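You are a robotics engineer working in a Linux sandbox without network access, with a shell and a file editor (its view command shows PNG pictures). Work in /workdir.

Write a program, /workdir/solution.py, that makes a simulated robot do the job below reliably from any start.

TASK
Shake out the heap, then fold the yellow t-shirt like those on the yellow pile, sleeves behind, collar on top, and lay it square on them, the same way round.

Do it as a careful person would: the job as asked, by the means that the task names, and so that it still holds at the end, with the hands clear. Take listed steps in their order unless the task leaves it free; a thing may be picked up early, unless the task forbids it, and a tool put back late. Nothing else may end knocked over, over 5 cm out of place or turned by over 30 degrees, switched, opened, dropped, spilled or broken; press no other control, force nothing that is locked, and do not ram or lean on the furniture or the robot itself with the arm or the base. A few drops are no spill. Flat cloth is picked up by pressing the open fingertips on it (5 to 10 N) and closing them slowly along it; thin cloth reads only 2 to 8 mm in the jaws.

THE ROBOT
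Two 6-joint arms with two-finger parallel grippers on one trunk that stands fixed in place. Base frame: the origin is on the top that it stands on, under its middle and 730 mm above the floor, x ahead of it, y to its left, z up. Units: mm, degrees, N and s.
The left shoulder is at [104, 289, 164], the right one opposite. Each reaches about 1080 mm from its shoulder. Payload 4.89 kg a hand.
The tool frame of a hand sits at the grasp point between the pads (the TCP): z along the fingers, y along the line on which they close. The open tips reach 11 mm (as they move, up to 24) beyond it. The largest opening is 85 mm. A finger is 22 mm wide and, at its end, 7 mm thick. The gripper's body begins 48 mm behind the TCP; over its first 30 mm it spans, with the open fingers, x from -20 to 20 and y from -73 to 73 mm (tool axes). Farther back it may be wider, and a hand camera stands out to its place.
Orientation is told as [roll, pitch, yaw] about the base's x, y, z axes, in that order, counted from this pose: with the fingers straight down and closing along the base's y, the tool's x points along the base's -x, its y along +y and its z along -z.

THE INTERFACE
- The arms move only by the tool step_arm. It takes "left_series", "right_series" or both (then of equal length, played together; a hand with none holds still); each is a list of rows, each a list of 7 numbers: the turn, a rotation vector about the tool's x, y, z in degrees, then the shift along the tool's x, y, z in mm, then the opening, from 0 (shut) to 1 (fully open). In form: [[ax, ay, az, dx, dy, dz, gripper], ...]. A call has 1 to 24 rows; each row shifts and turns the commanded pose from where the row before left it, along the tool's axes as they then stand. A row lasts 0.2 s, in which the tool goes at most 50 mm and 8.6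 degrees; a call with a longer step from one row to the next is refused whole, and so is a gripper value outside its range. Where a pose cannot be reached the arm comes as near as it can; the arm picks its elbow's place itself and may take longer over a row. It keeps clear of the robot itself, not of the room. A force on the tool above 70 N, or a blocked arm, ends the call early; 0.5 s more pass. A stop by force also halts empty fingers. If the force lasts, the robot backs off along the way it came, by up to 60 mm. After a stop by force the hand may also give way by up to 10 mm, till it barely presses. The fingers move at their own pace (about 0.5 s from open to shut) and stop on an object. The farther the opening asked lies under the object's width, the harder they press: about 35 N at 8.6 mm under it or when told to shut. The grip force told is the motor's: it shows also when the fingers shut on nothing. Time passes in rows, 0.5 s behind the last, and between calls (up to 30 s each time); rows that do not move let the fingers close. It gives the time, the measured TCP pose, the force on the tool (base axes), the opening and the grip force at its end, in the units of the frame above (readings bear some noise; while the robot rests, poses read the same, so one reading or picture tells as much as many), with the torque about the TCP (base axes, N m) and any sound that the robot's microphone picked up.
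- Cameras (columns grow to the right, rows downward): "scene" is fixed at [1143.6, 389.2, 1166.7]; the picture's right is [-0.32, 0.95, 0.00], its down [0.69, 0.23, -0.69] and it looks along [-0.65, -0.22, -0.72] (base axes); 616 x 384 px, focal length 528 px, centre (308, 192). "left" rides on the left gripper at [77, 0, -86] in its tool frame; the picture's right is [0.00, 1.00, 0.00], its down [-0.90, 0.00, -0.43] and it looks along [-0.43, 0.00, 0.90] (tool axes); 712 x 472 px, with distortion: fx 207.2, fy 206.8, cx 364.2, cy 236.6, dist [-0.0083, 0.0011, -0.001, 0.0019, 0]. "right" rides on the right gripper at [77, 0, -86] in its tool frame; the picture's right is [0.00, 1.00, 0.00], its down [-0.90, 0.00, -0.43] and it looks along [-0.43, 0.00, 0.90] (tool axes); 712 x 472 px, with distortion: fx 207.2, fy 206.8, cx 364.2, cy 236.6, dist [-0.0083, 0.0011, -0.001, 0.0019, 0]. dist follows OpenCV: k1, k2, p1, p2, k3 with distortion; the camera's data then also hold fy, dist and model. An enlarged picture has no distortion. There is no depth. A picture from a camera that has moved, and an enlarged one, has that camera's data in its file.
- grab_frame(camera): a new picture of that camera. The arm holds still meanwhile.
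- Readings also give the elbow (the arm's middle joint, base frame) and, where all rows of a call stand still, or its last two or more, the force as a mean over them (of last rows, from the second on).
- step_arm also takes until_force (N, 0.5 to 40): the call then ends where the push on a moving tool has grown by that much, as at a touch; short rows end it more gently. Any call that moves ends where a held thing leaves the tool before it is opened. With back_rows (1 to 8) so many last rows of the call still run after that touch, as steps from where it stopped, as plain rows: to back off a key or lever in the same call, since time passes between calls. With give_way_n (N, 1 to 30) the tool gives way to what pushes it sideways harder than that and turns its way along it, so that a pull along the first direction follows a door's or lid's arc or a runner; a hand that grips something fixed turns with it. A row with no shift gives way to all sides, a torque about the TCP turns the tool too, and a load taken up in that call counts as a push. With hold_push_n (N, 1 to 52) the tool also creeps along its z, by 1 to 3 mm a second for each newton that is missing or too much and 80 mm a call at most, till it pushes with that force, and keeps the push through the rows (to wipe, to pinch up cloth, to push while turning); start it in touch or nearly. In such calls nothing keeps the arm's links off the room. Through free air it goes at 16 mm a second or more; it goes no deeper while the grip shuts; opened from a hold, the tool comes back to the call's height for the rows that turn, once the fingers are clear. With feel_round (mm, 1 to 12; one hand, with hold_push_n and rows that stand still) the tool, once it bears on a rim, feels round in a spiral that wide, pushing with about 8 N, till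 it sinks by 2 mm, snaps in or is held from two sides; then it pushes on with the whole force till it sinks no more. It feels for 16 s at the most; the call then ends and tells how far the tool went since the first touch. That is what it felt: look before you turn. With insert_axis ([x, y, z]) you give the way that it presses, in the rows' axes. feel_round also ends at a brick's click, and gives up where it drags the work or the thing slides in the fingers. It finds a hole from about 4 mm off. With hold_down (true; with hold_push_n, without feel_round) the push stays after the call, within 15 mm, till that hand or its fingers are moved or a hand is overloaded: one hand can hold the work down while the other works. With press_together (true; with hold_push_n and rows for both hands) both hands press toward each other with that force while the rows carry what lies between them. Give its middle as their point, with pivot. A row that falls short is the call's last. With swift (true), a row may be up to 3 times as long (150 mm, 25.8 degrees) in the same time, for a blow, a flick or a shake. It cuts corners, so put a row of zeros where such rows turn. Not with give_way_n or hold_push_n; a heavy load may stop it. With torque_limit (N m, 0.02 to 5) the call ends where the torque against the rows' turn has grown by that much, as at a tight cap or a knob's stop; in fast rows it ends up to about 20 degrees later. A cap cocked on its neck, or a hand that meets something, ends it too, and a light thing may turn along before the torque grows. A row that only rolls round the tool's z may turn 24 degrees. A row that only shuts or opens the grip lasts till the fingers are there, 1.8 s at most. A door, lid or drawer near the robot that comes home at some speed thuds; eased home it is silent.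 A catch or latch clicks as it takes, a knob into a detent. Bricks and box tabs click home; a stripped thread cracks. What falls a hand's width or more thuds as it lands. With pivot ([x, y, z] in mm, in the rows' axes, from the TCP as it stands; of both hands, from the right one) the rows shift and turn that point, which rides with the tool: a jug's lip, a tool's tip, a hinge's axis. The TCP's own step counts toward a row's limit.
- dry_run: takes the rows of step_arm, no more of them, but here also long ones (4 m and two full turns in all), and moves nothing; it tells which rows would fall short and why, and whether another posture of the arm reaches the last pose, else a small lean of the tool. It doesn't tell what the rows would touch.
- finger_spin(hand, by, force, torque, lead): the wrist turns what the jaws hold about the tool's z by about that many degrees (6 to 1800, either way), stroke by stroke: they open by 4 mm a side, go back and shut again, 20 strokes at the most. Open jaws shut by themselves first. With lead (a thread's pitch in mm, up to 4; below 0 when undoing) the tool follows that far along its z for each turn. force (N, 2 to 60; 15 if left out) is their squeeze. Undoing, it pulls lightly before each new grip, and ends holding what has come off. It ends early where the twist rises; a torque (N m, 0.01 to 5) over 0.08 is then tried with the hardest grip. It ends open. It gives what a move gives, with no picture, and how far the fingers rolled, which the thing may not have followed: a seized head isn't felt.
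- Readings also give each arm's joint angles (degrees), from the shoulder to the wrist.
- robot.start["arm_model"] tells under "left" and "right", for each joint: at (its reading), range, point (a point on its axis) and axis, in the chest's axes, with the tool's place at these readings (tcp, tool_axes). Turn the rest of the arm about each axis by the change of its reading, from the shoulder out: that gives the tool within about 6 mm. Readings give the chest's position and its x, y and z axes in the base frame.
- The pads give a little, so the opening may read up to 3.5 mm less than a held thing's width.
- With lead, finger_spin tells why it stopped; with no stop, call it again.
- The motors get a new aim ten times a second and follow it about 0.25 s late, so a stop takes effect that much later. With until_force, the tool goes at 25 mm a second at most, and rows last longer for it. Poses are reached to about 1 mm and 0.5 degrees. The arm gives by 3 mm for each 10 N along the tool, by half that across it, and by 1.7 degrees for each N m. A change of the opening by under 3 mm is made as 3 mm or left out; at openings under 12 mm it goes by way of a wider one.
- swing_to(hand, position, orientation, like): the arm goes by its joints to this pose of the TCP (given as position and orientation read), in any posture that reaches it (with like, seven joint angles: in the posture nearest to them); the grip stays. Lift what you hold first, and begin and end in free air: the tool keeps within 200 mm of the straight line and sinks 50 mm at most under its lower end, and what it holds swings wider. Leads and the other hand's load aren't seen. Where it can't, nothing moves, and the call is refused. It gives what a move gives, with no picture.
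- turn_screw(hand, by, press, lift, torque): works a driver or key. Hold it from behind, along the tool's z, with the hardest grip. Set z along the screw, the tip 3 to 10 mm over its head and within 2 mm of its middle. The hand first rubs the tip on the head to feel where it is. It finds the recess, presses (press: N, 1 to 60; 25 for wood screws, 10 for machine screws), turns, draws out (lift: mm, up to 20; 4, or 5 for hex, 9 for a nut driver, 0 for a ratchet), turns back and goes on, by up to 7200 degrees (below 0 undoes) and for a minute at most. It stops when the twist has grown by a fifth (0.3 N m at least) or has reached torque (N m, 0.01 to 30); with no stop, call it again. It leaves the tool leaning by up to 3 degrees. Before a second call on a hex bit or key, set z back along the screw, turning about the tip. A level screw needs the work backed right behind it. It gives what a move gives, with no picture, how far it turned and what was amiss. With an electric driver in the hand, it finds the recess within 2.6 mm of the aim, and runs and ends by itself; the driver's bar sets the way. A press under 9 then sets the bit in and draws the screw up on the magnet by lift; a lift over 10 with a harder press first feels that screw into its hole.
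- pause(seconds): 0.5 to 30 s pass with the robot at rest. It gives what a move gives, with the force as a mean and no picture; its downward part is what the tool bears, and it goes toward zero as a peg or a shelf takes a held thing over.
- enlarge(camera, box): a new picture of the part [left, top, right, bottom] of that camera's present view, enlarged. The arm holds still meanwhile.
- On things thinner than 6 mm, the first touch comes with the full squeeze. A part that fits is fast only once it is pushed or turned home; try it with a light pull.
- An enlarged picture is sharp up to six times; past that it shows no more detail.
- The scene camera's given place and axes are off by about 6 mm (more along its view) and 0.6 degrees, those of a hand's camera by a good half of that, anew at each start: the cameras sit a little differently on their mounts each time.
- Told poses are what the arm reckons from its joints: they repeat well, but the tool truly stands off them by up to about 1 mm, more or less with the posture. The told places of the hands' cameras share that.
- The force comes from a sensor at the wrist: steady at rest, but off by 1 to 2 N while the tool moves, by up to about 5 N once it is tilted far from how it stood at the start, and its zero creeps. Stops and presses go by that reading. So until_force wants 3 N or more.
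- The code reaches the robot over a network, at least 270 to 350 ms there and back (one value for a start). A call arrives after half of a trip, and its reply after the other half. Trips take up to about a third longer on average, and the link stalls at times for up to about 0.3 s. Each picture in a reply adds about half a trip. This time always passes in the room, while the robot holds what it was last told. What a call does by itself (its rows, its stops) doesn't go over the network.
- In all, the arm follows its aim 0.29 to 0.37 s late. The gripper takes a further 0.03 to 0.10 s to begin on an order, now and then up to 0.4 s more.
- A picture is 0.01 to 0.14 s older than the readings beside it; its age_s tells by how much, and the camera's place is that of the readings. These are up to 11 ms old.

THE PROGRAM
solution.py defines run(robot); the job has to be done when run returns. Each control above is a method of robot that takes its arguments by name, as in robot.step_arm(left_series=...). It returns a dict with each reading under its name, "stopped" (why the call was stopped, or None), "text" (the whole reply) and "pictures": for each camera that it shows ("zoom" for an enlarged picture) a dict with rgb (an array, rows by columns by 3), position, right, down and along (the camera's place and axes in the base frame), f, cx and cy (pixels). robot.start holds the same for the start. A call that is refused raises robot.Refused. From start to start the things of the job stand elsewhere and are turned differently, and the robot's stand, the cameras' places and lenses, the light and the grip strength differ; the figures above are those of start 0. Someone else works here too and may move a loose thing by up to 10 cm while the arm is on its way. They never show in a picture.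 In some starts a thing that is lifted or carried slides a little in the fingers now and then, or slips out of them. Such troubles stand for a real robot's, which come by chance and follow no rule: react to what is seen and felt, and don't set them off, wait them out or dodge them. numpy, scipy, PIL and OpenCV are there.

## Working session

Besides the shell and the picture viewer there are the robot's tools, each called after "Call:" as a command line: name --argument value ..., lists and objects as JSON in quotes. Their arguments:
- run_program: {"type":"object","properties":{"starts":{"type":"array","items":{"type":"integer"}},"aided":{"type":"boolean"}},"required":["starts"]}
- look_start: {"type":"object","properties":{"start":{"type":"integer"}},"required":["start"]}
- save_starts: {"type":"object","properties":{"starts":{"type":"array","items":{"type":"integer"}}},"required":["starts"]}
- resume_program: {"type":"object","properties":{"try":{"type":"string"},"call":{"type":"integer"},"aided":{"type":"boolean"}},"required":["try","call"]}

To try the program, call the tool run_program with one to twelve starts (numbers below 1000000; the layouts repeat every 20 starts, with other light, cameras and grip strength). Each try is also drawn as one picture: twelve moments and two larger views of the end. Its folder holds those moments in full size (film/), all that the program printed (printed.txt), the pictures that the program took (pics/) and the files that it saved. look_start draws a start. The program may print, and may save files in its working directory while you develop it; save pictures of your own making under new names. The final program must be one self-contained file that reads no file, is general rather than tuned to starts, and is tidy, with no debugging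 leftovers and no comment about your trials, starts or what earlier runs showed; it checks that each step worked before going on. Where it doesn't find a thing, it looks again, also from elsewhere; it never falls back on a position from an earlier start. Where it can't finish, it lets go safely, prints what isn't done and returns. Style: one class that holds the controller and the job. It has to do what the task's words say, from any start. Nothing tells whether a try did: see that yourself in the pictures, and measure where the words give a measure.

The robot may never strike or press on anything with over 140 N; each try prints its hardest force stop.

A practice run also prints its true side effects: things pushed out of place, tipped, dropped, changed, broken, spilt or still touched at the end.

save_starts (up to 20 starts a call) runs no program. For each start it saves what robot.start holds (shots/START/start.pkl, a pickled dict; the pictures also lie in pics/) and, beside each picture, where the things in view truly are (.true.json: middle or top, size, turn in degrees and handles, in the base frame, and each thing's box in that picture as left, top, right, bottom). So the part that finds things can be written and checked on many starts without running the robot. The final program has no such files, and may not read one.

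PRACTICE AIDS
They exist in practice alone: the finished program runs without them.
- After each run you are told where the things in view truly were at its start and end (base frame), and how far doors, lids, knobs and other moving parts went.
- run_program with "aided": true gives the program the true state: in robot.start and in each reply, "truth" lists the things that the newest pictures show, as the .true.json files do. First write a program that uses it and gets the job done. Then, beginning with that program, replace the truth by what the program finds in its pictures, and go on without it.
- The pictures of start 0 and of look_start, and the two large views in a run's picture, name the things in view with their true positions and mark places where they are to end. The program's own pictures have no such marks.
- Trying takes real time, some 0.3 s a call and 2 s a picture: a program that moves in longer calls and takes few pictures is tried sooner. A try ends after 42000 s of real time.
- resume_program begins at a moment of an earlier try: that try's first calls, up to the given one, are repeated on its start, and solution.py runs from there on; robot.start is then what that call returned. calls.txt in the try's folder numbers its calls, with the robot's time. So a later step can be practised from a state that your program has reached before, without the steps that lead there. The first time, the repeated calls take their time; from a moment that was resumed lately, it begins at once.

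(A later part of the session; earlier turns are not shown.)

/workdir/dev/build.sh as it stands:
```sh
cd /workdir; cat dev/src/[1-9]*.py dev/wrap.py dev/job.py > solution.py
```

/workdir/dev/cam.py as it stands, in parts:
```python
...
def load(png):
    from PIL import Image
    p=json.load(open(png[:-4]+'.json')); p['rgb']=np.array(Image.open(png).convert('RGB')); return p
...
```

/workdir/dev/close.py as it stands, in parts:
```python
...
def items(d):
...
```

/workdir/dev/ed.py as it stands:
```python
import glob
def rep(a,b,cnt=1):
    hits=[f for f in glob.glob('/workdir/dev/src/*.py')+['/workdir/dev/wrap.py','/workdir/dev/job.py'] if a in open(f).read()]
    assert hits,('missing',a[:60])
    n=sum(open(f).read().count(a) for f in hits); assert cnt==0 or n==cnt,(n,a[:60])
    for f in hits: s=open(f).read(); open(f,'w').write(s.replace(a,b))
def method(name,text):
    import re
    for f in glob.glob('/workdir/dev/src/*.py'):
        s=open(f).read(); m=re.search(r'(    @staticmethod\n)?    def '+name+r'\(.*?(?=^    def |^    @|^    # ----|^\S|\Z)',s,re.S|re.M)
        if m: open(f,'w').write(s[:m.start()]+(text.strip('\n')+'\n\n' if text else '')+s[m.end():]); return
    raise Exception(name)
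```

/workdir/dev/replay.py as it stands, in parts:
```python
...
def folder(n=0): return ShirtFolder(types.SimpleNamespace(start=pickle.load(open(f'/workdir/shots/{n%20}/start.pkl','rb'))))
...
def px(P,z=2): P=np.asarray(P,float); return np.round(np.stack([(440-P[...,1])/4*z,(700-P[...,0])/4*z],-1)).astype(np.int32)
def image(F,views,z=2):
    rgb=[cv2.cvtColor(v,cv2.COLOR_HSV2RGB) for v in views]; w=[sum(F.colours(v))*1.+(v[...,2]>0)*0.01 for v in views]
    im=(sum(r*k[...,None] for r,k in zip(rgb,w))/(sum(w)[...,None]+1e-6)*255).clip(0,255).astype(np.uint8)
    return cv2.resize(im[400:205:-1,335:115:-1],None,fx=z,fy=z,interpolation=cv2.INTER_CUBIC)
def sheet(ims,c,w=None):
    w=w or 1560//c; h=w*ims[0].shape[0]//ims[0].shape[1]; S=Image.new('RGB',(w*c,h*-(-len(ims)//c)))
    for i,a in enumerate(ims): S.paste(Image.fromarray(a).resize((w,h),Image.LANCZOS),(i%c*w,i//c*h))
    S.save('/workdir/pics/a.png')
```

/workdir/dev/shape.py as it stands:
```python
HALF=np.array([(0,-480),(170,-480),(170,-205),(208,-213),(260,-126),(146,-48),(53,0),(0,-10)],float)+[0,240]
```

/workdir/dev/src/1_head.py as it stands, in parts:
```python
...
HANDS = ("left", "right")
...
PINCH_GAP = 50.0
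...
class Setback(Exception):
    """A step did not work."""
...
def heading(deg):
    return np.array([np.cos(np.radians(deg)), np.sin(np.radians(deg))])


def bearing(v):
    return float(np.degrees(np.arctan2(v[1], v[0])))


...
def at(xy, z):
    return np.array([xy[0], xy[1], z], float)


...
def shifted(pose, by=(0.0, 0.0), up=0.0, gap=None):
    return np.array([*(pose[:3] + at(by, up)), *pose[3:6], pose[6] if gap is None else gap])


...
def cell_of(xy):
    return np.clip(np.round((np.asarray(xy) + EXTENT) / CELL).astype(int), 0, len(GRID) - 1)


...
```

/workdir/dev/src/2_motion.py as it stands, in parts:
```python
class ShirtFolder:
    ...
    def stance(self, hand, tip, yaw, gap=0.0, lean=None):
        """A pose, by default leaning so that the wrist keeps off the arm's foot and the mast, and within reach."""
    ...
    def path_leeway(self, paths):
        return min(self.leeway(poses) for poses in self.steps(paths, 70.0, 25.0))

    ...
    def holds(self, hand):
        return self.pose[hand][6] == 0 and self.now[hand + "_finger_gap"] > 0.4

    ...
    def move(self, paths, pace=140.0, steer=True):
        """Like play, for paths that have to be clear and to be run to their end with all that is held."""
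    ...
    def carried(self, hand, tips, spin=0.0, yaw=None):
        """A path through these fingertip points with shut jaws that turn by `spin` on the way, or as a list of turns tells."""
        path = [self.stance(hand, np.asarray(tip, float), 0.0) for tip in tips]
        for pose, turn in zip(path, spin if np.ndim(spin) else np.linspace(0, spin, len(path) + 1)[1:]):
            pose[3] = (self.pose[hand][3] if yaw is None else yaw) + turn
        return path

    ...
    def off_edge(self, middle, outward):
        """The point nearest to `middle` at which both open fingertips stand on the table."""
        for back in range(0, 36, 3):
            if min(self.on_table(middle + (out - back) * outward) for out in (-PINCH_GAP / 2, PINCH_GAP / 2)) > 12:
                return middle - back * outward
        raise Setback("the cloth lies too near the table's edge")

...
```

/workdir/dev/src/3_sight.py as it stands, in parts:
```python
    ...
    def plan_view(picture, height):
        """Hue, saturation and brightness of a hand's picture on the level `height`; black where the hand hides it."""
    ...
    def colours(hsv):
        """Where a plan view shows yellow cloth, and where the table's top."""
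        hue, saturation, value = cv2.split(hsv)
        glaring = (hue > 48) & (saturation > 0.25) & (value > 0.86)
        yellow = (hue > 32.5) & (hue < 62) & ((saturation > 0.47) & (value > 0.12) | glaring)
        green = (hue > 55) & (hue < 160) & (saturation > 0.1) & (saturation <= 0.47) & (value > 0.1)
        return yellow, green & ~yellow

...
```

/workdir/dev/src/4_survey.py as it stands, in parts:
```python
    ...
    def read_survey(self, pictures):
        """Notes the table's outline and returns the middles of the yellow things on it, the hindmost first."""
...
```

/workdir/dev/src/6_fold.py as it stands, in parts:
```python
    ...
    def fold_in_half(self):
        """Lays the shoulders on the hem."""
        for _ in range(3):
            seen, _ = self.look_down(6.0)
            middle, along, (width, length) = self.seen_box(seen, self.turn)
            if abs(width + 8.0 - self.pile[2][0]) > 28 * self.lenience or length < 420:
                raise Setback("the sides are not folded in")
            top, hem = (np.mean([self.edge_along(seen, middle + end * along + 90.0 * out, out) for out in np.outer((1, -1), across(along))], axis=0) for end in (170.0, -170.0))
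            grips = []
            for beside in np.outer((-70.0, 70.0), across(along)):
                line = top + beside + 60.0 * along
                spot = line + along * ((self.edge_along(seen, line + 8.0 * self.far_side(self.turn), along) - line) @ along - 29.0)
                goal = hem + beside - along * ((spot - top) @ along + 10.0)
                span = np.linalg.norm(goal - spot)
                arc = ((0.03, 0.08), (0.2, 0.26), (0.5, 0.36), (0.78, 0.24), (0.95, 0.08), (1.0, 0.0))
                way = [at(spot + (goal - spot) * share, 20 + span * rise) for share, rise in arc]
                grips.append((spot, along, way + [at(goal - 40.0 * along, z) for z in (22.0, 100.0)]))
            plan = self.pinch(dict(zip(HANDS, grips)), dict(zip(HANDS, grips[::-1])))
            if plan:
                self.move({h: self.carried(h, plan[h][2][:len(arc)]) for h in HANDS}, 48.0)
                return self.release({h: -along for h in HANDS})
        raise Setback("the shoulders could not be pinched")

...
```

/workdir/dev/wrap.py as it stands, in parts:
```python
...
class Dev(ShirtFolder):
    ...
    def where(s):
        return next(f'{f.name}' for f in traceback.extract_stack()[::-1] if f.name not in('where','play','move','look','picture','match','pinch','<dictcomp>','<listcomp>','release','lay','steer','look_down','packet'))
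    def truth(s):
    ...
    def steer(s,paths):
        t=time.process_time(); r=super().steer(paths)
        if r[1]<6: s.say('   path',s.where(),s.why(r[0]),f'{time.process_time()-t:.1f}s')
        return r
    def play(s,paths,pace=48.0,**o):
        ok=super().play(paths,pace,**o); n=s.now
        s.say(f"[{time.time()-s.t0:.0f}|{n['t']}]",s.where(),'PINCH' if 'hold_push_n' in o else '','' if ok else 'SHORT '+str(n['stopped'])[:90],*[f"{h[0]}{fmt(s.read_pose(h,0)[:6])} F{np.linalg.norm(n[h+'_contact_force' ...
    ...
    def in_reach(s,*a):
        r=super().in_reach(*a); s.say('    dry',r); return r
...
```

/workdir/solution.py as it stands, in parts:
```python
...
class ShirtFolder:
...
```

```bash
cd /workdir/dev; cp -r src /workdir/dev/src_023; cat > p.py <<'EOF'
from ed import *
method('pinch', '''
    def approach(self, plans, spin, height, scoop):
        """Sets the open fingers down by the plan that the arms can follow best; returns it and the fingers' poses."""
        choices, start = [], dict(self.pose)
        for plan in plans:
            for quarters in itertools.product((-90.0, 90.0), repeat=len(plan)):
                paths, fuss = {}, 0.0
                for (h, (spot, outward, later)), quarter in zip(plan.items(), quarters):
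                    over = self.stance(h, at(self.off_edge(spot + outward * PINCH_GAP / 2, outward), height), bearing(outward) + quarter, PINCH_GAP, -scoop * outward)
                    paths[h] = [shifted(over, up=up) for up in (110, 50, 18, 4, 0)] + self.carried(h, later, spin, over[3])
                    fuss += 0.02 * abs(over[3] - self.pose[h][3])
                choices.append((fuss - min(self.path_leeway(paths), 16.0), paths, plan))
        choices.sort(key=lambda choice: choice[0])
        rated = []
        for _ in range(min(3, len(choices))):
            while choices and not any(merit >= (True, 11) for merit, _, _ in rated):
                _, paths, plan = choices.pop(0)
                paths, room = self.steer(paths)
                rated.append(((room >= 22 or room > -12 and self.in_reach(paths), room), paths, plan))
            rated.sort(key=lambda choice: choice[0])
            _, paths, plan = rated.pop()
            down = {h: [pose for pose in path if pose[6] > 0] for h, path in paths.items()}
            if self.path_leeway(down) < -12:
                break
            if self.play(down, 140.0):
                return plan, {h: path[-1] for h, path in down.items()}
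            self.move({h: [shifted(self.pose[h], up=60), shifted(start[h], gap=PINCH_GAP)] for h in plan})
        raise Setback("a hand could not reach the cloth")

    def pinch(self, *plans, spin=0.0, height=6.0, scoop=0.0):
        """Pinches up cloth by one of these plans; returns that plan if it worked.

        A plan gives for each hand the spot of one fingertip, the direction to the other one, which sweeps
        the cloth up to it, and the points that the hand has to reach later, turning by `spin`.
        Tilted by `scoop` degrees, the sweeping finger runs lower and so catches all layers of a thick edge.
        Where one of two hands stays empty, it tries again farther in on the cloth.
        """
        plan, down = self.approach(plans, spin, height, scoop)
        gaps = [PINCH_GAP] * 4 + list(np.arange(PINCH_GAP - 11, 5, -11)) + [0.0]
        level, rise = heading(scoop) / 2
        for tries_left in (2, 1, 0):
            self.play({h: [shifted(down[h], plan[h][1] * level * (gap - PINCH_GAP), rise * (PINCH_GAP - gap), gap) for gap in gaps] for h in down}, hold_push_n=7.0)
            empty = [h for h in plan if not self.holds(h)]
            if not empty:
                return plan
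            if not tries_left or len(empty) == len(plan) or not set(empty) <= set(down):
                break
            down = {h: shifted(down[h], -9.0 * plan[h][1]) for h in empty}
            self.move({h: [shifted(self.pose[h], up=30)] + [shifted(down[h], up=up) for up in (30, 28, 14, 4, 0)] for h in empty}, steer=False)
        self.move({h: [shifted(self.pose[h], up=up, gap=PINCH_GAP) for up in (3, 6, 9, 100)] for h in plan})
        return None
''')
rep('''dict(zip(HANDS, grips[::-1])))
            if plan:
                self.move({h: self.carried(h, plan[h][2][:len(arc)]) for h in HANDS}, 48.0)
''','''dict(zip(HANDS, grips[::-1])), scoop=4.0)
            if plan:
                self.move({h: self.carried(h, plan[h][2][:len(arc) - 1]) for h in HANDS}, 48.0)
                self.play(self.steer({h: self.carried(h, [plan[h][2][len(arc) - 1]]) for h in HANDS})[0])
''')
EOF
python3 p.py; sed -i "s/'look_down','packet'/'look_down','packet','approach'/" wrap.py; sh build.sh; cat fake.py | head -80; (LEN=3 FLAT=up timeout 500 python3 fake.py 0; grep -E "half|SETB|CRASH|DONE" /tmp/fake/0/log.txt | cut -c1-200 | head -20)
```

```text
# a crude stand-in (one-layer cloth, no self collision) to catch plain mistakes before spending simulator time
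import sys,pickle,json,os,runpy,time,numpy as np,cv2
sys.path.insert(0,'/workdir/dev')
from scipy.spatial.transform import Rotation as Rot
from scipy.sparse import coo_matrix
from scipy.sparse.csgraph import dijkstra
from cam import project
R0=np.diag([-1.,1,-1])
HALF=np.array([(0,-240),(170,-240),(170,70),(215,40),(265,140),(165,222),(60,240),(0,225)],float)
exec(open('/workdir/dev/shape.py').read()) if os.path.exists('/workdir/dev/shape.py') else None
def reach(gap): return 11+57*(np.sqrt(1-(gap/114-0.1045)**2)-0.766)
def rot2(a): c,s=np.cos(np.radians(a)),np.sin(np.radians(a)); return np.array([[c,-s],[s,c]])
class Fake:
    class Refused(Exception): pass
    def __init__(s,n,aided=True):
        s.rng=np.random.default_rng(n); n%=20; s.aided=aided
        st=pickle.load(open(f'/workdir/shots/{n}/start.pkl','rb')); t=json.load(open(f'/workdir/shots/{n}/pics/000_scene.true.json'))['things'][0]
        s.cams={k:dict(v) for k,v in st['pictures'].items()}; s.s={k:v for k,v in st.items() if k!='pictures'}
        s.pose={h:(np.array(st[h+'_position'],float),R0.copy()) for h in('left','right')}; s.gap={h:85. for h in s.pose}; s.held={}; s.t=0.; s.k=0; s.cand={}
        corner,ang={0:((610,-55),45),1:((600,-50),45),2:((690,-10),45),3:((680,-10),45),4:((610,-50),45),5:((640,40),45),7:((580,10),-45),9:((640,-30),-45),10:((570,0),45),12:((690,-20),45),14:((590,0),45),17:((610,-10),45),18:((680,15),45),8:((690,0),45),11:((680,0),45)}.get(n,((610,-45),45))
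        s.A=rot2(ang); s.c=np.array(corner,float); s.sg=1 if ang>0 else -1
        s.pile=s.c+s.A@([-927,585] if ang>0 else [-927,-215]); s.pileyaw=ang-90+s.rng.uniform(-6,6)
        poly=np.vstack([HALF,(HALF*[-1,1])[-2:0:-1]]).astype(np.float32); g=22.
        I,J=np.meshgrid(np.arange(-14,15),np.arange(-13,14),indexing='ij'); U=np.stack([I*g,J*g],-1)
        d=np.array([[cv2.pointPolygonTest(poly,tuple(map(float,u)),True) for u in r] for r in U]); ok=d>-13
        idx=np.where(ok,np.cumsum(ok).reshape(ok.shape)-1,-1); s.U=U[ok].copy(); I,J=I[ok],J[ok]
        dense=np.vstack([np.linspace(poly[i],poly[(i+1)%len(poly)],80) for i in range(len(poly))])
        for i in np.where(d[ok]<9)[0]: s.U[i]=dense[np.linalg.norm(dense-s.U[i],axis=1).argmin()]
        s.key=[int(np.linalg.norm(s.U-k,axis=1).argmin()) for k in (HALF[1],HALF[1]*[-1,1],HALF[4],HALF[4]*[-1,1],HALF[-1])]
        P=np.pad(idx,2,constant_values=-1); sh=lambda a,b:P[2+a:P.shape[0]-2+a,2+b:P.shape[1]-2+b][ok]; me=np.arange(len(s.U)); s.groups=[]
        for a,b,k in((1,0,1),(0,1,1),(1,1,.6),(1,-1,.6),(2,0,.05),(0,2,.05)):
            o=sh(a,b); col=((I if a else J)//max(abs(a),abs(b)))%2
            for c in(0,1):
                m=(o>=0)&(col==c); s.groups.append((me[m],o[m],np.linalg.norm(s.U[me[m]]-s.U[o[m]],axis=1),k))
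        T=np.vstack([np.stack([me,sh(1,0),sh(1,1)],1),np.stack([me,sh(1,1),sh(0,1)],1)]); s.T=T[(T>=0).all(1)]
        e=[np.concatenate([g[i] for g in s.groups[:8]]) for i in range(3)]; s.geo=dijkstra(coo_matrix((e[2]+1e-6,(e[0],e[1])),shape=(len(me),)*2),directed=False)
        s.geo=np.minimum(s.geo,np.linalg.norm(s.U[:,None]-s.U[None],axis=2)*1.02)
        r=np.linalg.norm(s.U,axis=1); th=np.arctan2(s.U[:,1],s.U[:,0])+s.rng.uniform(0,6); rr=r*(0.33+0.12*np.sin(5*th+r/60))
        s.X=np.stack([t['centre'][0]+rr*np.cos(th),t['centre'][1]+rr*np.sin(th),np.maximum(2,125-r*0.6)],1); s.V=np.zeros_like(s.X); s.awake=False; s.stamp=-r/1000
        if os.environ.get('FLAT'):
            sd=1; a=sd*85+s.rng.uniform(-5,5); u=s.U*[(-1 if os.environ['FLAT']=='down' else 1),1]; s.X=np.c_[u@rot2(a-90).T+[235,-20],np.full(len(u),2.)]
        s.start=s.reply(list(s.cams))
    def floor(s,X):
        l=(X[:,:2]-s.c)@s.A; on=(l[:,0]<0)&(l[:,0]>-1280)&(l[:,1]*s.sg>0)&(l[:,1]*s.sg<800); z=np.where(on&(X[:,2]>-25),2.,-728.)
        l=(X[:,:2]-s.pile)@rot2(s.pileyaw); return np.where((abs(l[:,0])<113)&(abs(l[:,1])<101)&(X[:,2]>30),52.,z)
    def advance(s,new,T=0.2):
        n=int(T/0.004); old=dict(s.pose); s.pose=dict(old,**new); s.t+=T
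        if not s.awake: return
        X,V,dt=s.X,s.V,0.004; w=np.ones(len(X))
        for h,(i,_) in s.held.items(): w[i]=0
        G=[(a,b,L,(k*w[a]/np.maximum(w[a]+w[b],1e-9))[:,None],(k*w[b]/np.maximum(w[a]+w[b],1e-9))[:,None]) for a,b,L,k in s.groups]
        for k in range(1,n+1):
            X0=X.copy(); V[:,2]-=9810*dt; V*=0.975; X=X+V*dt; fl=s.floor(X0)
            for h,(i,loc) in s.held.items():
                X[i]=(old[h][0]+loc@old[h][1].T)*(1-k/n)+(s.pose[h][0]+loc@s.pose[h][1].T)*k/n
                d=X-X[i[0]]; r=np.linalg.norm(d,axis=1)+1e-9; X=X-d*(w*np.maximum(0,r-s.geo[i[0]]-6)/r)[:,None]
            for a,b,L,wa,wb in G:
                d=X[b]-X[a]; r=np.sqrt((d*d).sum(1))+1e-9; d*=(1-L/r)[:,None]; X[a]+=wa*d; X[b]-=wb*d
            pen=np.maximum(fl-X[:,2],0)*w; X[:,2]+=pen; d=(X-X0)[:,:2]; r=np.linalg.norm(d,axis=1)+1e-9; X[:,:2]-=d*np.minimum(1,1.5*pen/r)[:,None]
            V=(X-X0)/dt
        s.stamp=np.where(X[:,2]>fl+14,s.t+X[:,2]/1e4,s.stamp); s.X,s.V=X,V
        if not s.held and abs(V).max()<25: s.awake=False
    def grip(s,h,g):
        p,R=s.pose[h]; loc=(s.X-p)@R
        if g<s.gap[h]-1 and h not in s.held:
            m=np.where((abs(loc[:,0])<17)&(abs(loc[:,1])<s.gap[h]/2+6)&(loc[:,2]>-30)&(loc[:,2]<reach(g)+6))[0]; s.cand[h]=np.union1d(s.cand.get(h,[]),m).astype(int)
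            if g<8:
                m=s.cand.pop(h)
                if len(m): m=m[np.argsort(abs(loc[m,1]))]; l=loc[m]*[1,0.1,0]; l[:,2]=np.minimum(22,8+abs(loc[m,1])*0.5); s.held[h]=(m,l); s.awake=True
        if g>s.gap[h]+1: s.cand.pop(h,None)
        if g>12 and h in s.held: del s.held[h]
        s.gap[h]=g
    def step_arm(s,left_series=None,right_series=None,**k):
        ser={h:r for h,r in(('left',left_series),('right',right_series)) if r}; lim=3 if k.get('swift') else 1; n=len(next(iter(ser.values()))); stopped=None
        assert n<=24 and all(len(r)==n for r in ser.values())
        for i in range(n):
            new={}
            for h,rs in ser.items():
                r=rs[i]; assert np.linalg.norm(r[3:6])<=50*lim and np.linalg.norm(r[:3])<=8.6*lim and 0<=r[6]<=1,r
                p,R=s.pose[h]; p=p+R@r[3:6]; R=R@Rot.from_rotvec(r[:3],degrees=True).as_matrix(); tip=p+R[:,2]*reach(r[6]*85); fl=s.floor(np.array([[tip[0],tip[1],100]]))[0]
Setback: the shirt lies up to 47 mm off square on the pile.
Setback: the shirt does not lie open.
Setback: the shirt does not lie open.
Setback: the shirt does not lie open.
Setback: the shirt does not lie open.
Setback: the shirt does not lie open.
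Setback: the shirt does not lie open.
Setback: the shirt does not lie open.
Not done: the shirt does not lie neatly folded and square on the pile.
0 sim 208s real 26s box [296. 599.] [468. 801.] ['path fold_in_half (-11,left arm,{l:[159,186,6,-180,0,-4,50] r:[299,172,6,0,-36,-4,50]}) 0.2s', 'path step_off (6,right joints,{l:[158,-295,50,-180,-12,0,50] r:[298,-281,51,180,-32,-3,50]}) 0.0s']
    view 5 fold_in_half #14 #15
   path fold_in_half (-11,left arm,{l:[159,186,6,-180,0,-4,50] r:[299,172,6,0,-36,-4,50]}) 0.2s
[9|79.8] fold_in_half   l[159,186,6,-180,-12,-4] F0 g50.0/0 r[299,172,6,180,-36,-4] F0 g50.0/0
[9|82.5] fold_in_half PINCH  l[158,161,2,-180,-12,-4] F0 g4.0/0 r[295,147,2,180,-36,-4] F0 g4.0/0
[10|86.6] fold_in_half   l[158,-219,52,-180,0,0] F0 g4.0/0 r[298,-206,50,180,-18,-2] F0 g4.0/0
[10|87.7] fold_in_half   l[158,-239,20,-180,0,0] F0 g4.0/0 r[298,-225,20,180,-20,-3] F0 g4.0/0
[10|92.8] fold_in_half   l[359,190,475,0,-4,0] F0 g85.0/0 r[359,-190,475,0,-4,0] F0 g85.0/0
SETBACK the shirt lies up to 47 mm off square on the pile
SETBACK the shirt does not lie open
SETBACK the shirt does not lie open
SETBACK the shirt does not lie open
SETBACK the shirt does not lie open
SETBACK the shirt does not lie open
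SETBACK the shirt does not lie open
SETBACK the shirt does not lie open
```

```bash
cd /workdir/dev; cat > tail.txt <<'EOF'


def run(robot):
    ShirtFolder(robot).run()
EOF
cat > final.sh <<'EOF'
cd /workdir; python3 - <<'PY'
import glob,re
s=''.join(open(f).read() for f in sorted(glob.glob('dev/src/[1-9]*.py'))).rstrip('\n')+'\n'+open('dev/tail.txt').read()
open('solution.py','w').write(s)
for n in set(re.findall(r'def (\w+)',s))|set(re.findall(r'^([A-Z_]+) =',s,re.M)):
    if len(re.findall(r'\b'+n+r'\b',s))<2: print('unused',n)
compile(s,'s','exec'); print(len(s.splitlines()),'lines; longest',max(map(len,s.splitlines())))
PY
EOF
sh final.sh; python3 -m pyflakes ../solution.py; tail -30 ../solution.py; grep -n -B2 -A1 "# ----" ../solution.py | head -60
```

```text
unused __init__
1141 lines; longest 178
        if edges > 24 or offset > 32:
            raise Setback(f"the shirt lies up to {max(edges, offset):.0f} mm off square on the pile")

    def run(self):
        """Does the job, beginning anew with the shirt wherever a step's check fails."""
        begun = self.now["t"]
        for number in range(12):
            try:
                self.attempt(number)
                return print("Done: the shirt lies folded on the pile.")
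            except (Setback, self.robot.Refused) as setback:
                print(f"Setback: {setback}.")
            if self.now["t"] - begun > TIME_LIMIT:
                break
            self.lenience = 1.0 + (self.now["t"] - begun) / 3000.0
        self.set_down()
        print("Not done: the shirt does not lie neatly folded and square on the pile.")

    def set_down(self):
        """Lowers what a hand still holds, lets go and lifts the hands clear."""
        try:
            for hand in filter(self.holds, HANDS):
                self.play(self.steer({hand: self.carried(hand, [at(self.pose[hand], 120.0)])})[0])
            self.raise_hands(HANDS)
        except self.robot.Refused as refusal:
            print(f"The hands could not be lifted clear: {refusal}")


def run(robot):
    ShirtFolder(robot).run()
167-        self.lenience = 1.0
168-
169:    # ---- the arms' geometry
170-
--
301-        return max((paths, room), (steered, self.path_leeway(steered)), key=lambda found: found[1])
302-
303:    # ---- motion
304-
--
464-        return paths
465-
466:    # ---- pictures
467-
--
577-        return rim[k], unit(pointing[k])
578-
579:    # ---- the table and the pile
580-
--
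671-        return middle, wrap(angle + 90 * k), size if k % 2 else size[::-1]
672-
673:    # ---- opening the shirt out
674-
--
852-            self.play(self.steer({hand: [shifted(self.pose[hand], up=up, gap=PINCH_GAP) for up in heights]})[0])
853-
854:    # ---- folding
855-
--
994-        raise Setback("the shoulders could not be pinched")
995-
996:    # ---- onto the pile
997-
--
1064-        return (overhang + 0.5 * np.maximum(due - size, 0)).max(), np.abs((found[1] - centre) @ axes + (0.0, DISC_BELOW)).max()
1065-
1066:    # ---- the job
1067-
python3.13: No module named pyflakes
```

```bash
cd /workdir/dev; sh build.sh; (LEN=3 timeout 280 python3 fake.py 3 | cut -c1-300; grep -E "CRASH|Error|DONE|PINCH" /tmp/fake/3/log.txt | cut -c1-150 | head -20) & (LEN=3 timeout 280 python3 fake.py 7 | cut -c1-300;  grep -E "CRASH|Error|DONE" /tmp/fake/7/log.txt | cut -c1-200 | head -20); wait; sh final.sh; cp ../solution.py final_024.py
```

```text
Setback: the sides are not folded in.
Setback: some of the cloth sticks out of the fold.
Not done: the shirt does not lie neatly folded and square on the pile.
7 sim 341s real 46s box [-151.  487.] [324. 894.] []
Setback: the shirt does not lie open.
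Setback: the shirt did not open.
Not done: the shirt does not lie neatly folded and square on the pile.
3 sim 411s real 57s box [ 22. 431.] [412. 838.] []
[3|34.1] pinch_end PINCH  l[270,13,2,15,0,0] F0 g4.0/0
[5|47.1] pinch_end PINCH  r[301,-77,2,28,0,0] F0 g4.0/0
[7|60.2] pinch_end PINCH  l[304,76,2,24,0,0] F0 g4.0/0
[9|73.5] pinch_free_shoulder PINCH  l[268,136,2,70,0,0] F0 g4.0/0
[12|93.3] turn_over PINCH  l[250,236,2,81,0,0] F0 g4.0/0 r[184,-167,2,81,0,0] F0 g4.0/0
[15|109.0] turn_over PINCH  l[290,148,2,-75,0,0] F0 g4.0/0 r[393,-226,2,-75,0,0] F0 g4.0/0
[17|124.5] turn_over PINCH  l[337,136,2,-85,0,0] F0 g4.0/0 r[363,-186,2,-85,0,0] F0 g4.0/0
[20|142.8] turn_over PINCH  l[316,69,2,-82,0,0] F0 g4.0/0 r[359,-250,2,-82,0,0] F0 g4.0/0
[23|177.5] shake_heap PINCH  r[316,-60,2,45,0,0] F0 g4.0/0
[24|191.7] pinch_end PINCH  l[311,81,2,-13,0,0] F0 g4.0/0
[26|204.8] pinch_end PINCH  r[301,-45,2,-39,0,0] F0 g4.0/0
[28|218.4] pinch_end PINCH  l[270,14,2,41,0,0] F0 g4.0/0
[30|234.3] pinch_end PINCH  r[309,-87,2,100,0,0] F0 g4.0/0
[32|247.3] pinch_end PINCH  l[310,-46,2,-40,0,0] F0 g4.0/0
[34|261.7] pinch_end PINCH  l[352,-203,2,63,-5,-11] F0 g4.0/0
[37|276.4] pinch_end PINCH  r[296,-21,2,-29,0,0] F0 g4.0/0
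[39|290.1] pinch_end PINCH  l[289,84,2,-78,0,0] F0 g4.0/0
[41|303.6] pinch_end PINCH  r[284,25,2,23,0,0] F0 g4.0/0
[43|320.0] pinch_end PINCH  r[333,171,2,-52,0,0] F0 g4.0/0
[45|333.3] pinch_end PINCH  l[339,60,2,-1,0,0] F0 g4.0/0
unused __init__
1141 lines; longest 178
```

Call:
run_program --starts '[100,101,102,103,106,107]' --aided false

```text
start 100: the program ran to its end; ended at 214 s after 101 calls; force stops 0; side effects: none; picture: runs/024_start100/film.png
truly, at the start (base frame, mm): yellow band t-shirt middle [338.0, 51.0, 35.0], its own corners (two of the hem, then the upper outer ends) [[266.0, 15.0, 2.0], [323.0, 68.0, 1.0], [402.0, -27.0, 1.0], [250.0, 84.0, 3.0]], the middle of its top edge [445.0, 51.0, 2.0], 17% lying open
truly, at the end (base frame, mm): yellow band t-shirt middle [-459.0, -296.0, 63.0], its own corners (two of the hem, then the upper outer ends) [[-347.0, -348.0, 59.0], [-386.0, -398.0, 57.0], [-402.0, -272.0, 76.0], [-453.0, -269.0, 57.0]], the middle of its top edge [-386.0, -384.0, 62.0], 27% lying open; folded yellow band t-shirt middle [-454.0, -293.0, 40.0], turned -134.0 degrees; folded yellow band t-shirt middle [-462.0, -293.0, 19.0], turned -136.0 degrees; shirt board middle [-460.0, -297.0, 5.0], turned -135.0 degrees
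Done: the shirt lies folded on the pile.

start 101: the program ran to its end; ended at 1412 s after 628 calls; force stops 0; side effects: none; picture: runs/024_start101/film.png
truly, at the start (base frame, mm): yellow band t-shirt middle [352.0, 51.0, 35.0], its own corners (two of the hem, then the upper outer ends) [[293.0, -5.0, 2.0], [332.0, 63.0, 1.0], [434.0, -5.0, 1.0], [257.0, 57.0, 3.0]], the middle of its top edge [453.0, 82.0, 2.0], 17% lying open
truly, at the end (base frame, mm): yellow band t-shirt middle [-452.0, -283.0, 65.0], its own corners (two of the hem, then the upper outer ends) [[-296.0, -308.0, 63.0], [-398.0, -426.0, 46.0], [-407.0, -232.0, 70.0], [-496.0, -267.0, 62.0]], the middle of its top edge [-367.0, -354.0, 68.0], 26% lying open; folded yellow band t-shirt middle [-460.0, -293.0, 40.0], turned -134.0 degrees; shirt board middle [-460.0, -297.0, 5.0], turned -135.0 degrees
Setback: the shirt lies up to 24 mm off square on the pile.
Setback: the shirt did not open.
Setback: the cloth lies too near the table's edge.
Setback: the shirt does not lie open.
Setback: the shirt lies up to 30 mm off square on the pile.
Setback: the shirt lies up to 42 mm off square on the pile.
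Not done: the shirt does not lie neatly folded and square on the pile.

start 102: the program ran to its end; ended at 1115 s after 510 calls; force stops 0; side effects: none; picture: runs/024_start102/film.png
truly, at the start (base frame, mm): yellow band t-shirt middle [348.0, 211.0, 35.0], its own corners (two of the hem, then the upper outer ends) [[291.0, 154.0, 2.0], [329.0, 223.0, 1.0], [432.0, 156.0, 1.0], [254.0, 215.0, 3.0]], the middle of its top edge [449.0, 244.0, 2.0], 17% lying open
truly, at the end (base frame, mm): yellow band t-shirt middle [-346.0, -172.0, 62.0], its own corners (two of the hem, then the upper outer ends) [[-237.0, -221.0, 60.0], [-298.0, -274.0, 56.0], [-277.0, -146.0, 74.0], [-352.0, -135.0, 65.0]], the middle of its top edge [-250.0, -258.0, 58.0], 28% lying open; folded yellow band t-shirt middle [-338.0, -172.0, 40.0], turned -130.0 degrees; folded yellow band t-shirt middle [-343.0, -174.0, 19.0], turned -132.0 degrees; shirt board middle [-340.0, -177.0, 5.0], turned -131.0 degrees
Setback: the shirt lies up to 24 mm off square on the pile.
Setback: the cloth slipped out of the fingers.
Setback: the cloth lies too near the table's edge.
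Done: the shirt lies folded on the pile.

start 103: the program ran to its end; ended at 222 s after 101 calls; force stops 0; side effects: none; picture: runs/024_start103/film.png
truly, at the start (base frame, mm): yellow band t-shirt middle [386.0, 165.0, 35.0], its own corners (two of the hem, then the upper outer ends) [[318.0, 121.0, 2.0], [369.0, 181.0, 1.0], [457.0, 94.0, 1.0], [294.0, 189.0, 3.0]], the middle of its top edge [491.0, 176.0, 2.0], 17% lying open
truly, at the end (base frame, mm): yellow band t-shirt middle [-381.0, -156.0, 63.0], its own corners (two of the hem, then the upper outer ends) [[-274.0, -231.0, 52.0], [-338.0, -259.0, 55.0], [-322.0, -143.0, 64.0], [-369.0, -124.0, 55.0]], the middle of its top edge [-319.0, -250.0, 64.0], 26% lying open; folded yellow band t-shirt middle [-381.0, -148.0, 40.0], turned -141.0 degrees; shirt board middle [-386.0, -152.0, 5.0], turned -142.0 degrees
Done: the shirt lies folded on the pile.

start 106: the program ran to its end; ended at 952 s after 426 calls; force stops 0; side effects: none; picture: runs/024_start106/film.png
truly, at the start (base frame, mm): yellow band t-shirt middle [298.0, 10.0, 35.0], its own corners (two of the hem, then the upper outer ends) [[224.0, -24.0, 2.0], [283.0, 28.0, 1.0], [358.0, -70.0, 1.0], [211.0, 46.0, 3.0]], the middle of its top edge [404.0, 6.0, 2.0], 17% lying open
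truly, at the end (base frame, mm): yellow band t-shirt middle [-450.0, -284.0, 63.0], its own corners (two of the hem, then the upper outer ends) [[-339.0, -314.0, 45.0], [-377.0, -377.0, 59.0], [-403.0, -241.0, 65.0], [-458.0, -331.0, 60.0]], the middle of its top edge [-362.0, -356.0, 54.0], 25% lying open; folded yellow band t-shirt middle [-483.0, -289.0, 40.0], turned -125.0 degrees; folded yellow band t-shirt middle [-454.0, -285.0, 19.0], turned -125.0 degrees; shirt board middle [-450.0, -288.0, 5.0], turned -124.0 degrees
Setback: the shirt did not open.
Setback: the shirt lies up to 27 mm off square on the pile.
Done: the shirt lies folded on the pile.

start 107: the program ran to its end; ended at 1234 s after 557 calls; force stops 0; side effects: none; picture: runs/024_start107/film.png
truly, at the start (base frame, mm): yellow band t-shirt middle [180.0, -155.0, 35.0], its own corners (two of the hem, then the upper outer ends) [[110.0, -115.0, 2.0], [186.0, -133.0, 1.0], [150.0, -251.0, 1.0], [159.0, -63.0, 3.0]], the middle of its top edge [239.0, -244.0, 2.0], 17% lying open
truly, at the end (base frame, mm): yellow band t-shirt middle [263.0, 15.0, 10.0], its own corners (two of the hem, then the upper outer ends) [[202.0, -263.0, 2.0], [399.0, -142.0, 4.0], [278.0, 203.0, 11.0], [371.0, 18.0, 15.0]], the middle of its top edge [235.0, 204.0, 2.0], 59% lying open
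Setback: the cloth lies too near the table's edge.
Setback: some of the cloth sticks out of the fold.
Setback: the cloth lies too near the table's edge.
Setback: some of the cloth sticks out of the fold.
Setback: the cloth lies too near the table's edge.
Setback: the sides could not be folded in.
Not done: the shirt does not lie neatly folded and square on the pile.
```

```bash
cd /workdir/runs; ls 024_start101 024_start101/pics | head -30; ls 024_start10?/pics | wc -l; cat ../dev/pileview.py; cat ../dev/replay.py; cat ../dev/close.py
```

```text
024_start101:
calls.txt
film
film.png
pics
printed.txt
solution.py

024_start101/pics:
000_left.json
000_left.png
000_right.json
000_right.png
000_scene.json
000_scene.png
002_left.json
002_left.png
003_right.json
003_right.png
006_left.json
006_left.png
007_right.json
007_right.png
009_right.json
009_right.png
015_left.json
015_left.png
016_right.json
016_right.png
024_left.json
929
import sys,glob,json,numpy as np,cv2
from PIL import Image
sys.path.insert(0,'/workdir/dev'); from cam import load,project
def pileview(f,c,ang,size,z=66,px=1.4,r=190):
    p=load(f); a=np.radians(ang); up=np.array([np.cos(a),np.sin(a)]); rt=np.array([up[1],-up[0]]); n=int(2*r*px); g=(np.arange(n)-n/2)/px
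    P=np.array(c)+g[None,:,None]*rt-g[:,None,None]*up; uv=project(p,np.dstack([P,np.full((n,n),z)]).reshape(-1,3)).reshape(n,n,2).astype(np.float32)
    im=cv2.remap(np.ascontiguousarray(p['rgb']),uv[...,0],uv[...,1],cv2.INTER_CUBIC)
    for m,col in((0,(0,0,255)),(25,(255,0,0))):
        h=(np.array(size)/2+m)*px; cv2.rectangle(im,tuple((n/2-h).astype(int)),tuple((n/2+h).astype(int)),col,1)
    return im
if __name__=='__main__':
    c=eval(sys.argv[1]); Image.fromarray(np.hstack([pileview(f.split(':')[0],c[:2],c[2],c[3:5],float((f+':66').split(':')[1])) for f in sys.argv[2:]])).save('/workdir/pics/a.png')
import pickle,numpy as np,glob,types,re,sys,json
sys.path.insert(0,'/workdir/dev')
from cam import load
from PIL import Image
exec(''.join(open(f).read() for f in sorted(glob.glob('/workdir/dev/src/[1-9]*.py'))))
def folder(n=0): return ShirtFolder(types.SimpleNamespace(start=pickle.load(open(f'/workdir/shots/{n%20}/start.pkl','rb'))))
def replay(d,want=None):
    """yields folder, view number, where, seen, views, truth"""
    n=int(d.split('start')[-1]); F=folder(n); pics=[f for f in sorted(glob.glob(d+'/pics/*.png')) if not f.split('/')[-1].startswith('000') and 'scene' not in f]
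    log=open(d+'/log.txt').read().splitlines(); F.read_survey([load(f) for f in pics[:4]]); m=re.search(r'pile \((\[.*?\]),(.*?),(\[.*?\])\) (\w+)','\n'.join(log))
    F.pile=(np.array(eval(m[1]),float),float(m[2]),np.array(eval(m[3]),float)); F.carrier=m[4]; F.choose_layout()
    m=re.search(r'layout (\[.*?\]) (\S+)','\n'.join(log)); F.middle,F.turn=np.array(eval(m[1]),float),float(m[2])
    i=4+sum('measure_pile' in l and l[0]=='[' for l in log); T=None
    for l in log:
        if l.startswith('    truth'): T=np.array(eval(l.split()[1]),float)
        if l.startswith('    view'):
            k,w=l.split()[1:3]; c=1 if w.startswith('pinch_') or w=='lay_doubled' else 2; fs=[pics[int(j)-1] for j in re.findall(r'#(\d+)',l)] or pics[i:i+c]; i+=c
            if want and w not in want: continue
            it=iter(fs); F.picture=lambda h: load(next(it)); F.files=fs
            yield (F,int(k),w,*F.look(HANDS[:c],30. if w=='shake_heap' else 3.),T)
def px(P,z=2): P=np.asarray(P,float); return np.round(np.stack([(440-P[...,1])/4*z,(700-P[...,0])/4*z],-1)).astype(np.int32)
def image(F,views,z=2):
    rgb=[cv2.cvtColor(v,cv2.COLOR_HSV2RGB) for v in views]; w=[sum(F.colours(v))*1.+(v[...,2]>0)*0.01 for v in views]
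    im=(sum(r*k[...,None] for r,k in zip(rgb,w))/(sum(w)[...,None]+1e-6)*255).clip(0,255).astype(np.uint8)
    return cv2.resize(im[400:205:-1,335:115:-1],None,fx=z,fy=z,interpolation=cv2.INTER_CUBIC)
def sheet(ims,c,w=None):
    w=w or 1560//c; h=w*ims[0].shape[0]//ims[0].shape[1]; S=Image.new('RGB',(w*c,h*-(-len(ims)//c)))
    for i,a in enumerate(ims): S.paste(Image.fromarray(a).resize((w,h),Image.LANCZOS),(i%c*w,i//c*h))
    S.save('/workdir/pics/a.png')
# close.py run start... : sharp plan views of the last folding steps, collar up
import sys,glob,re,numpy as np,cv2
sys.path.insert(0,'/workdir/dev')
from PIL import Image
from pileview import pileview
from cam import load
def items(d):
    log=open(d+'/log.txt').read().splitlines(); pics=[f for f in sorted(glob.glob(d+'/pics/*.png')) if not f.split('/')[-1].startswith('000') and 'scene' not in f and 'zoom' not in f]
    out=[]; T=None
    for i,l in enumerate(log):
        if l.startswith('    truth'): T=np.array(eval(l.split()[1]),float)
        if l.startswith('    view') or l.startswith('    pic'):
            w=l.split()[2 if 'view' in l[:9] else 1]; fs=[pics[int(k)-1] for k in re.findall(r'#(\d+)',l)]
            nxt=next((x for x in log[i+1:i+3] if x.startswith('    box') or x.startswith('    match')),None)
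            out.append([w,fs,nxt,T])
    return out,log,pics
def tile(fs,c,ang,z,T,size,W,label):
    f=min(fs,key=lambda f:np.linalg.norm(np.array(load(f)['position'][:2])-c)); im=pileview(f,c,ang,size,z,W/360,180).copy()
    a=np.radians(ang); up=np.array([np.cos(a),np.sin(a)]); rt=np.array([up[1],-up[0]])
    if T is not None:
        for i,p in enumerate(T): cv2.putText(im,'hhssn'[i],(int(W/2+(p[:2]-c)@rt*W/360)-4,int(W/2-(p[:2]-c)@up*W/360)+4),0,0.5,(255,0,0))
    cv2.putText(im,label,(3,12),0,0.45,(255,255,255)); return cv2.resize(im,(W,W))
if __name__=='__main__':
    rows=[]; W=312
    for n in sys.argv[2:]:
        d=glob.glob(f'/workdir/runs/{sys.argv[1]}_start{n}')[0] if '_' not in n else '/workdir/runs/'+n; it,log,pics=items(d); row=[]
        m=[re.search(r'pile \((\[.*?\]),(.*?),(\[.*?\])\) (\w+)',l) for l in log if l.startswith('pile')][-1]; pc,pa,ps=np.array(eval(m[1]),float),float(m[2]),np.array(eval(m[3]),float)
        last={o[0]:o for o in it}; sg=1 if m[4]=='left' else -1
        for w in('fold_sides','fold_in_half','lay_on_pile'):
            if w not in last or not last[w][2]: continue
            _,fs,l,T=last[w]
            if w=='fold_sides': m=re.search(r'\(\d+,(\[.*?\]),(.*?),',l)
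            else: m=re.search(r'box (\[.*?\]) (\S+)',l)
            c,a=np.array(eval(m[1]),float),float(m[2]); u=np.array([np.cos(np.radians(a)),np.sin(np.radians(a))])
            if w=='fold_sides': row.append(tile(fs,c+120*u+70*np.array([u[1],-u[0]]),a,3,T,(0,0),W,f'{n} {w}'))
            elif w=='fold_in_half': row.append(tile(fs,c+120*u,a,6,T,(200,240),W,w))
            else: row.append(tile(fs,c,a+180,15,T,ps,W,w))
        if 'swung' in last: row.append(tile(last['swung'][1],np.array([171.,sg*175]),-32 if sg<0 else -48,15,last['swung'][3],ps,W,'swung'))
        if 'misfit' in last: row.append(tile(last.get('close',last['misfit'])[1],pc,pa,64,None,ps,W,'pile'))
        rows.append(np.hstack(row+[np.zeros((W,W,3),np.uint8)]*(5-len(row))))
    Image.fromarray(np.vstack(rows)).save('/workdir/pics/a.png')
```

```bash
cd /workdir/dev; cat > seq.py <<'EOF'
# seq.py run t0 t1 [cols]: plan views of a wrapper-less run
import sys,glob,re,os
from replay import *
def groups(d):
    T={int(l.split()[0]):float(l.split()[1]) for l in open(d+'/calls.txt') if l[0].isdigit()}
    out=[]
    for f in sorted(glob.glob(d+'/pics/*.png')):
        k=int(os.path.basename(f).split('_')[0])
        if k==0 or 'scene' in f: continue
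        if out and out[-1][0][-1]==k-1: out[-1][0].append(k); out[-1][1].append(f)
        else: out.append([[k],[f],T.get(k,0)])
    return out
def setup(d):
    F=folder(int(d.split('start')[-1])); G=groups(d); F.read_survey([load(f) for f in G[0][1]+G[1][1]]); return F,G
if __name__=='__main__':
    d='/workdir/runs/'+sys.argv[1]; F,G=setup(d); ims=[]
    for ks,fs,t in G[2:]:
        if not float(sys.argv[2])<=t<=float(sys.argv[3]): continue
        P=[load(f) for f in fs]
        if P[0]['position'][0]<50: continue
        im=image(F,[F.plan_view(p,3.) for p in P]).copy(); cv2.polylines(im,[px(F.table)],True,(255,255,255))
        cv2.putText(im,f"{ks[0]} {t:.0f}s {''.join(os.path.basename(f)[4] for f in fs)}",(4,380),0,0.9,(255,255,255),2); ims.append(im)
    sheet(ims,int(sys.argv[4]) if len(sys.argv)>4 else 7)
EOF
python3 seq.py 024_start107 0 2000 8; head -3 ../runs/024_start107/calls.txt
```

```text
1 1.4 s step_arm
2 1.7 s grab_frame
3 2.2 s grab_frame
```

View /workdir/pics/a.png

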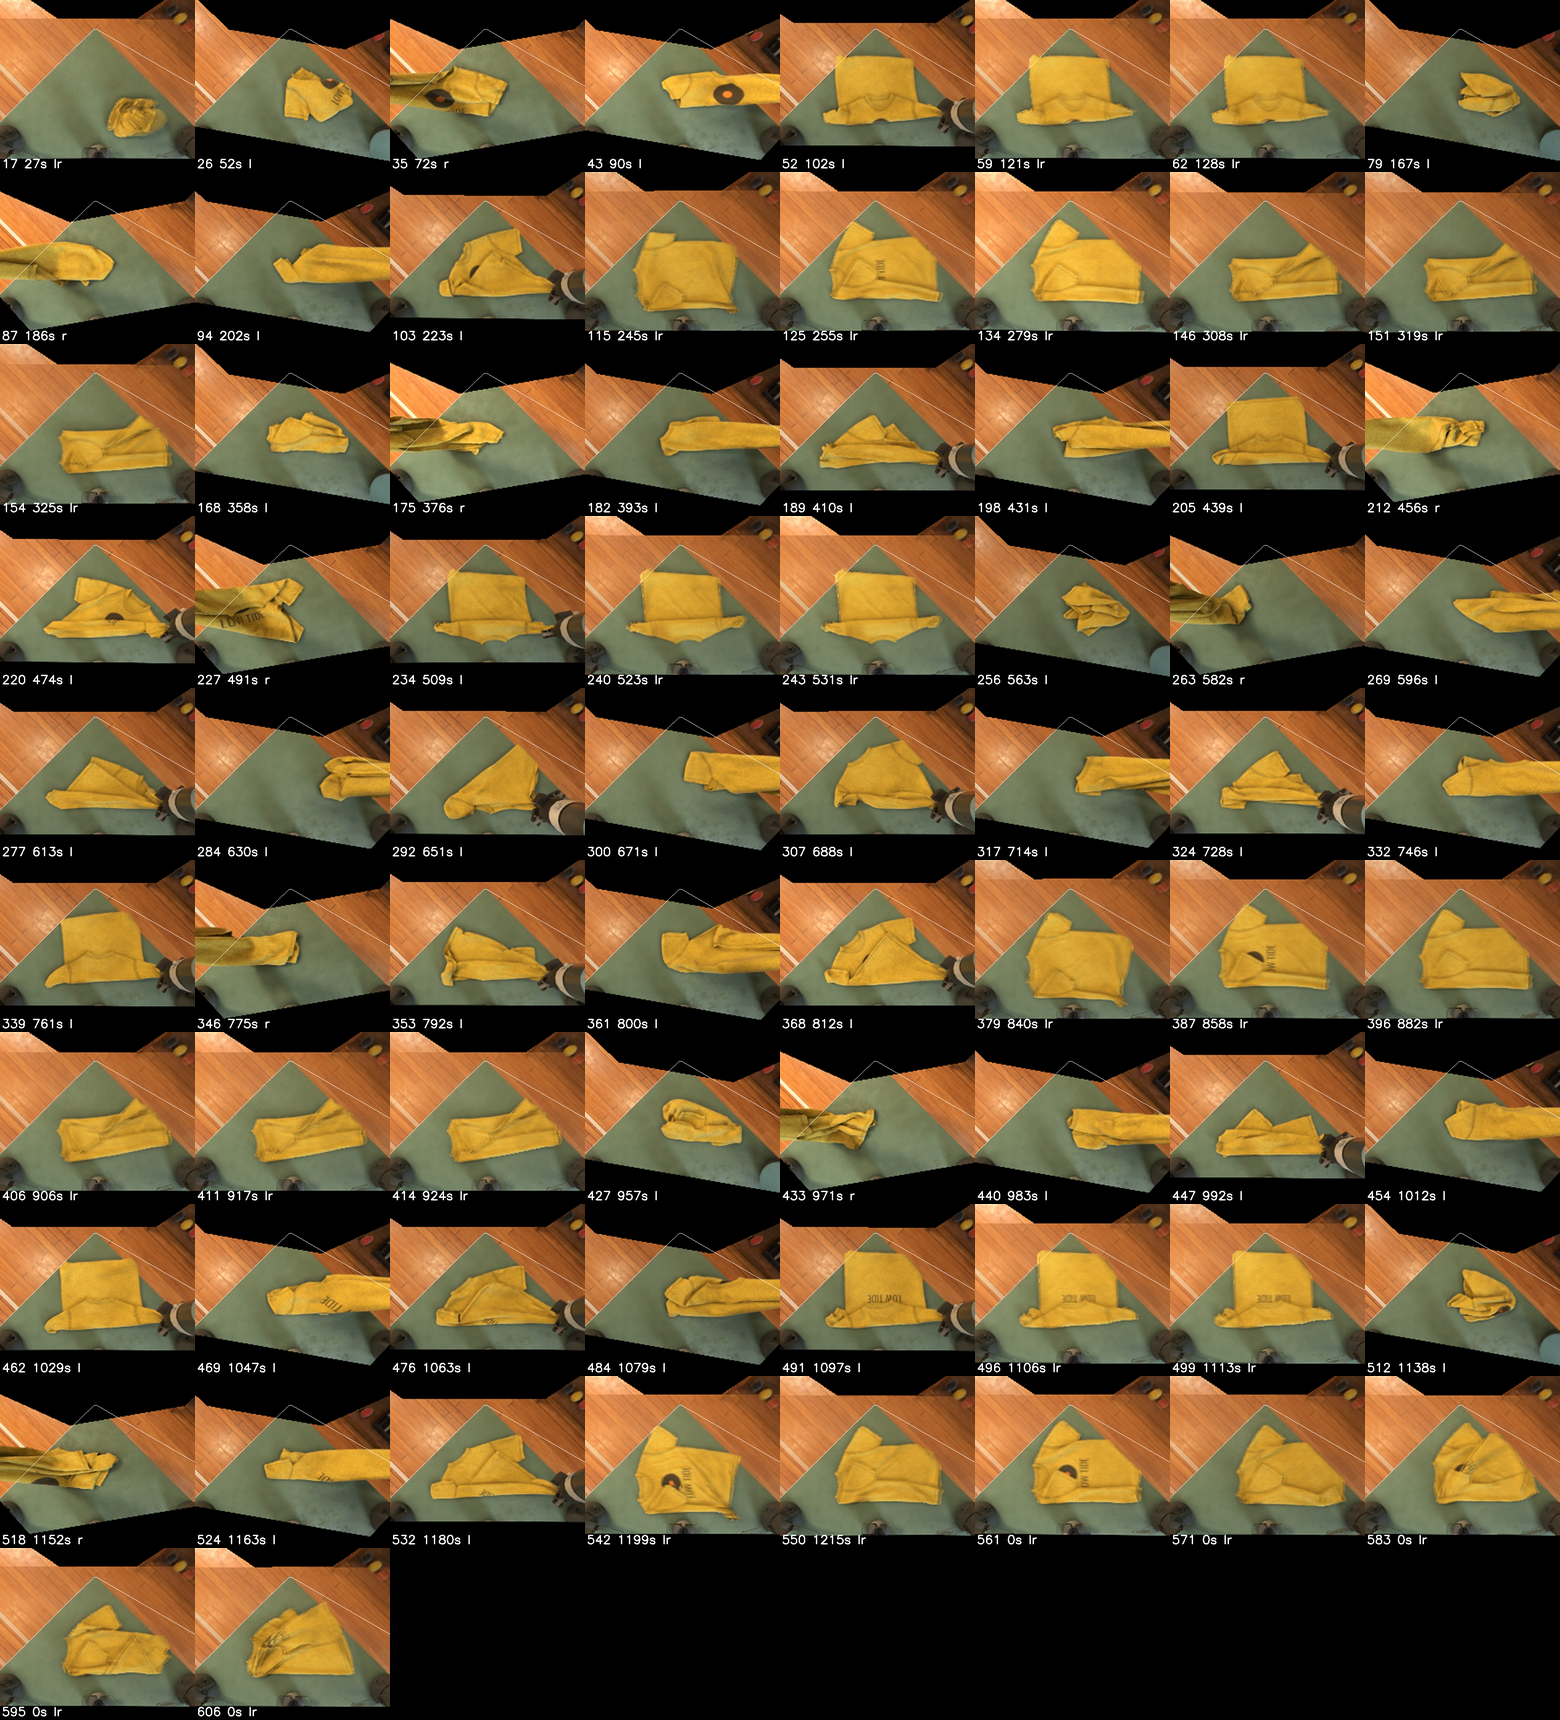

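```bash
cd /workdir/dev; cat > tab.py <<'EOF'
from seq import *
ims=[]
for r in sys.argv[1:]:
    F,G=setup('/workdir/runs/'+r); P=[load(f) for f in G[0][1]+G[1][1]]; V=[F.plan_view(p,0.) for p in P]
    rgb=[cv2.cvtColor(v,cv2.COLOR_HSV2RGB) for v in V]; w=[sum(F.colours(v))*1.+(v[...,2]>0)*0.01 for v in V]
    im=(sum(r*k[...,None] for r,k in zip(rgb,w))/(sum(w)[...,None]+1e-6)*255).clip(0,255).astype(np.uint8)
    g=np.any([F.colours(v)[1] for v in V],0); m=im.copy(); m[g]=(0,255,0)
    for a in(im,m):
        cv2.polylines(a,[cell_of(F.table)[:,::-1].astype(np.int32)],True,(255,255,255)); ims.append(np.ascontiguousarray(a[::-1,::-1]))
sheet(ims,4)
EOF
python3 tab.py 024_start107 024_start101 024_start102 024_start106; cp ../pics/a.png ../pics/b.png; python3 seq.py 024_start101 0 2000 9
```

```text
(no output)
```

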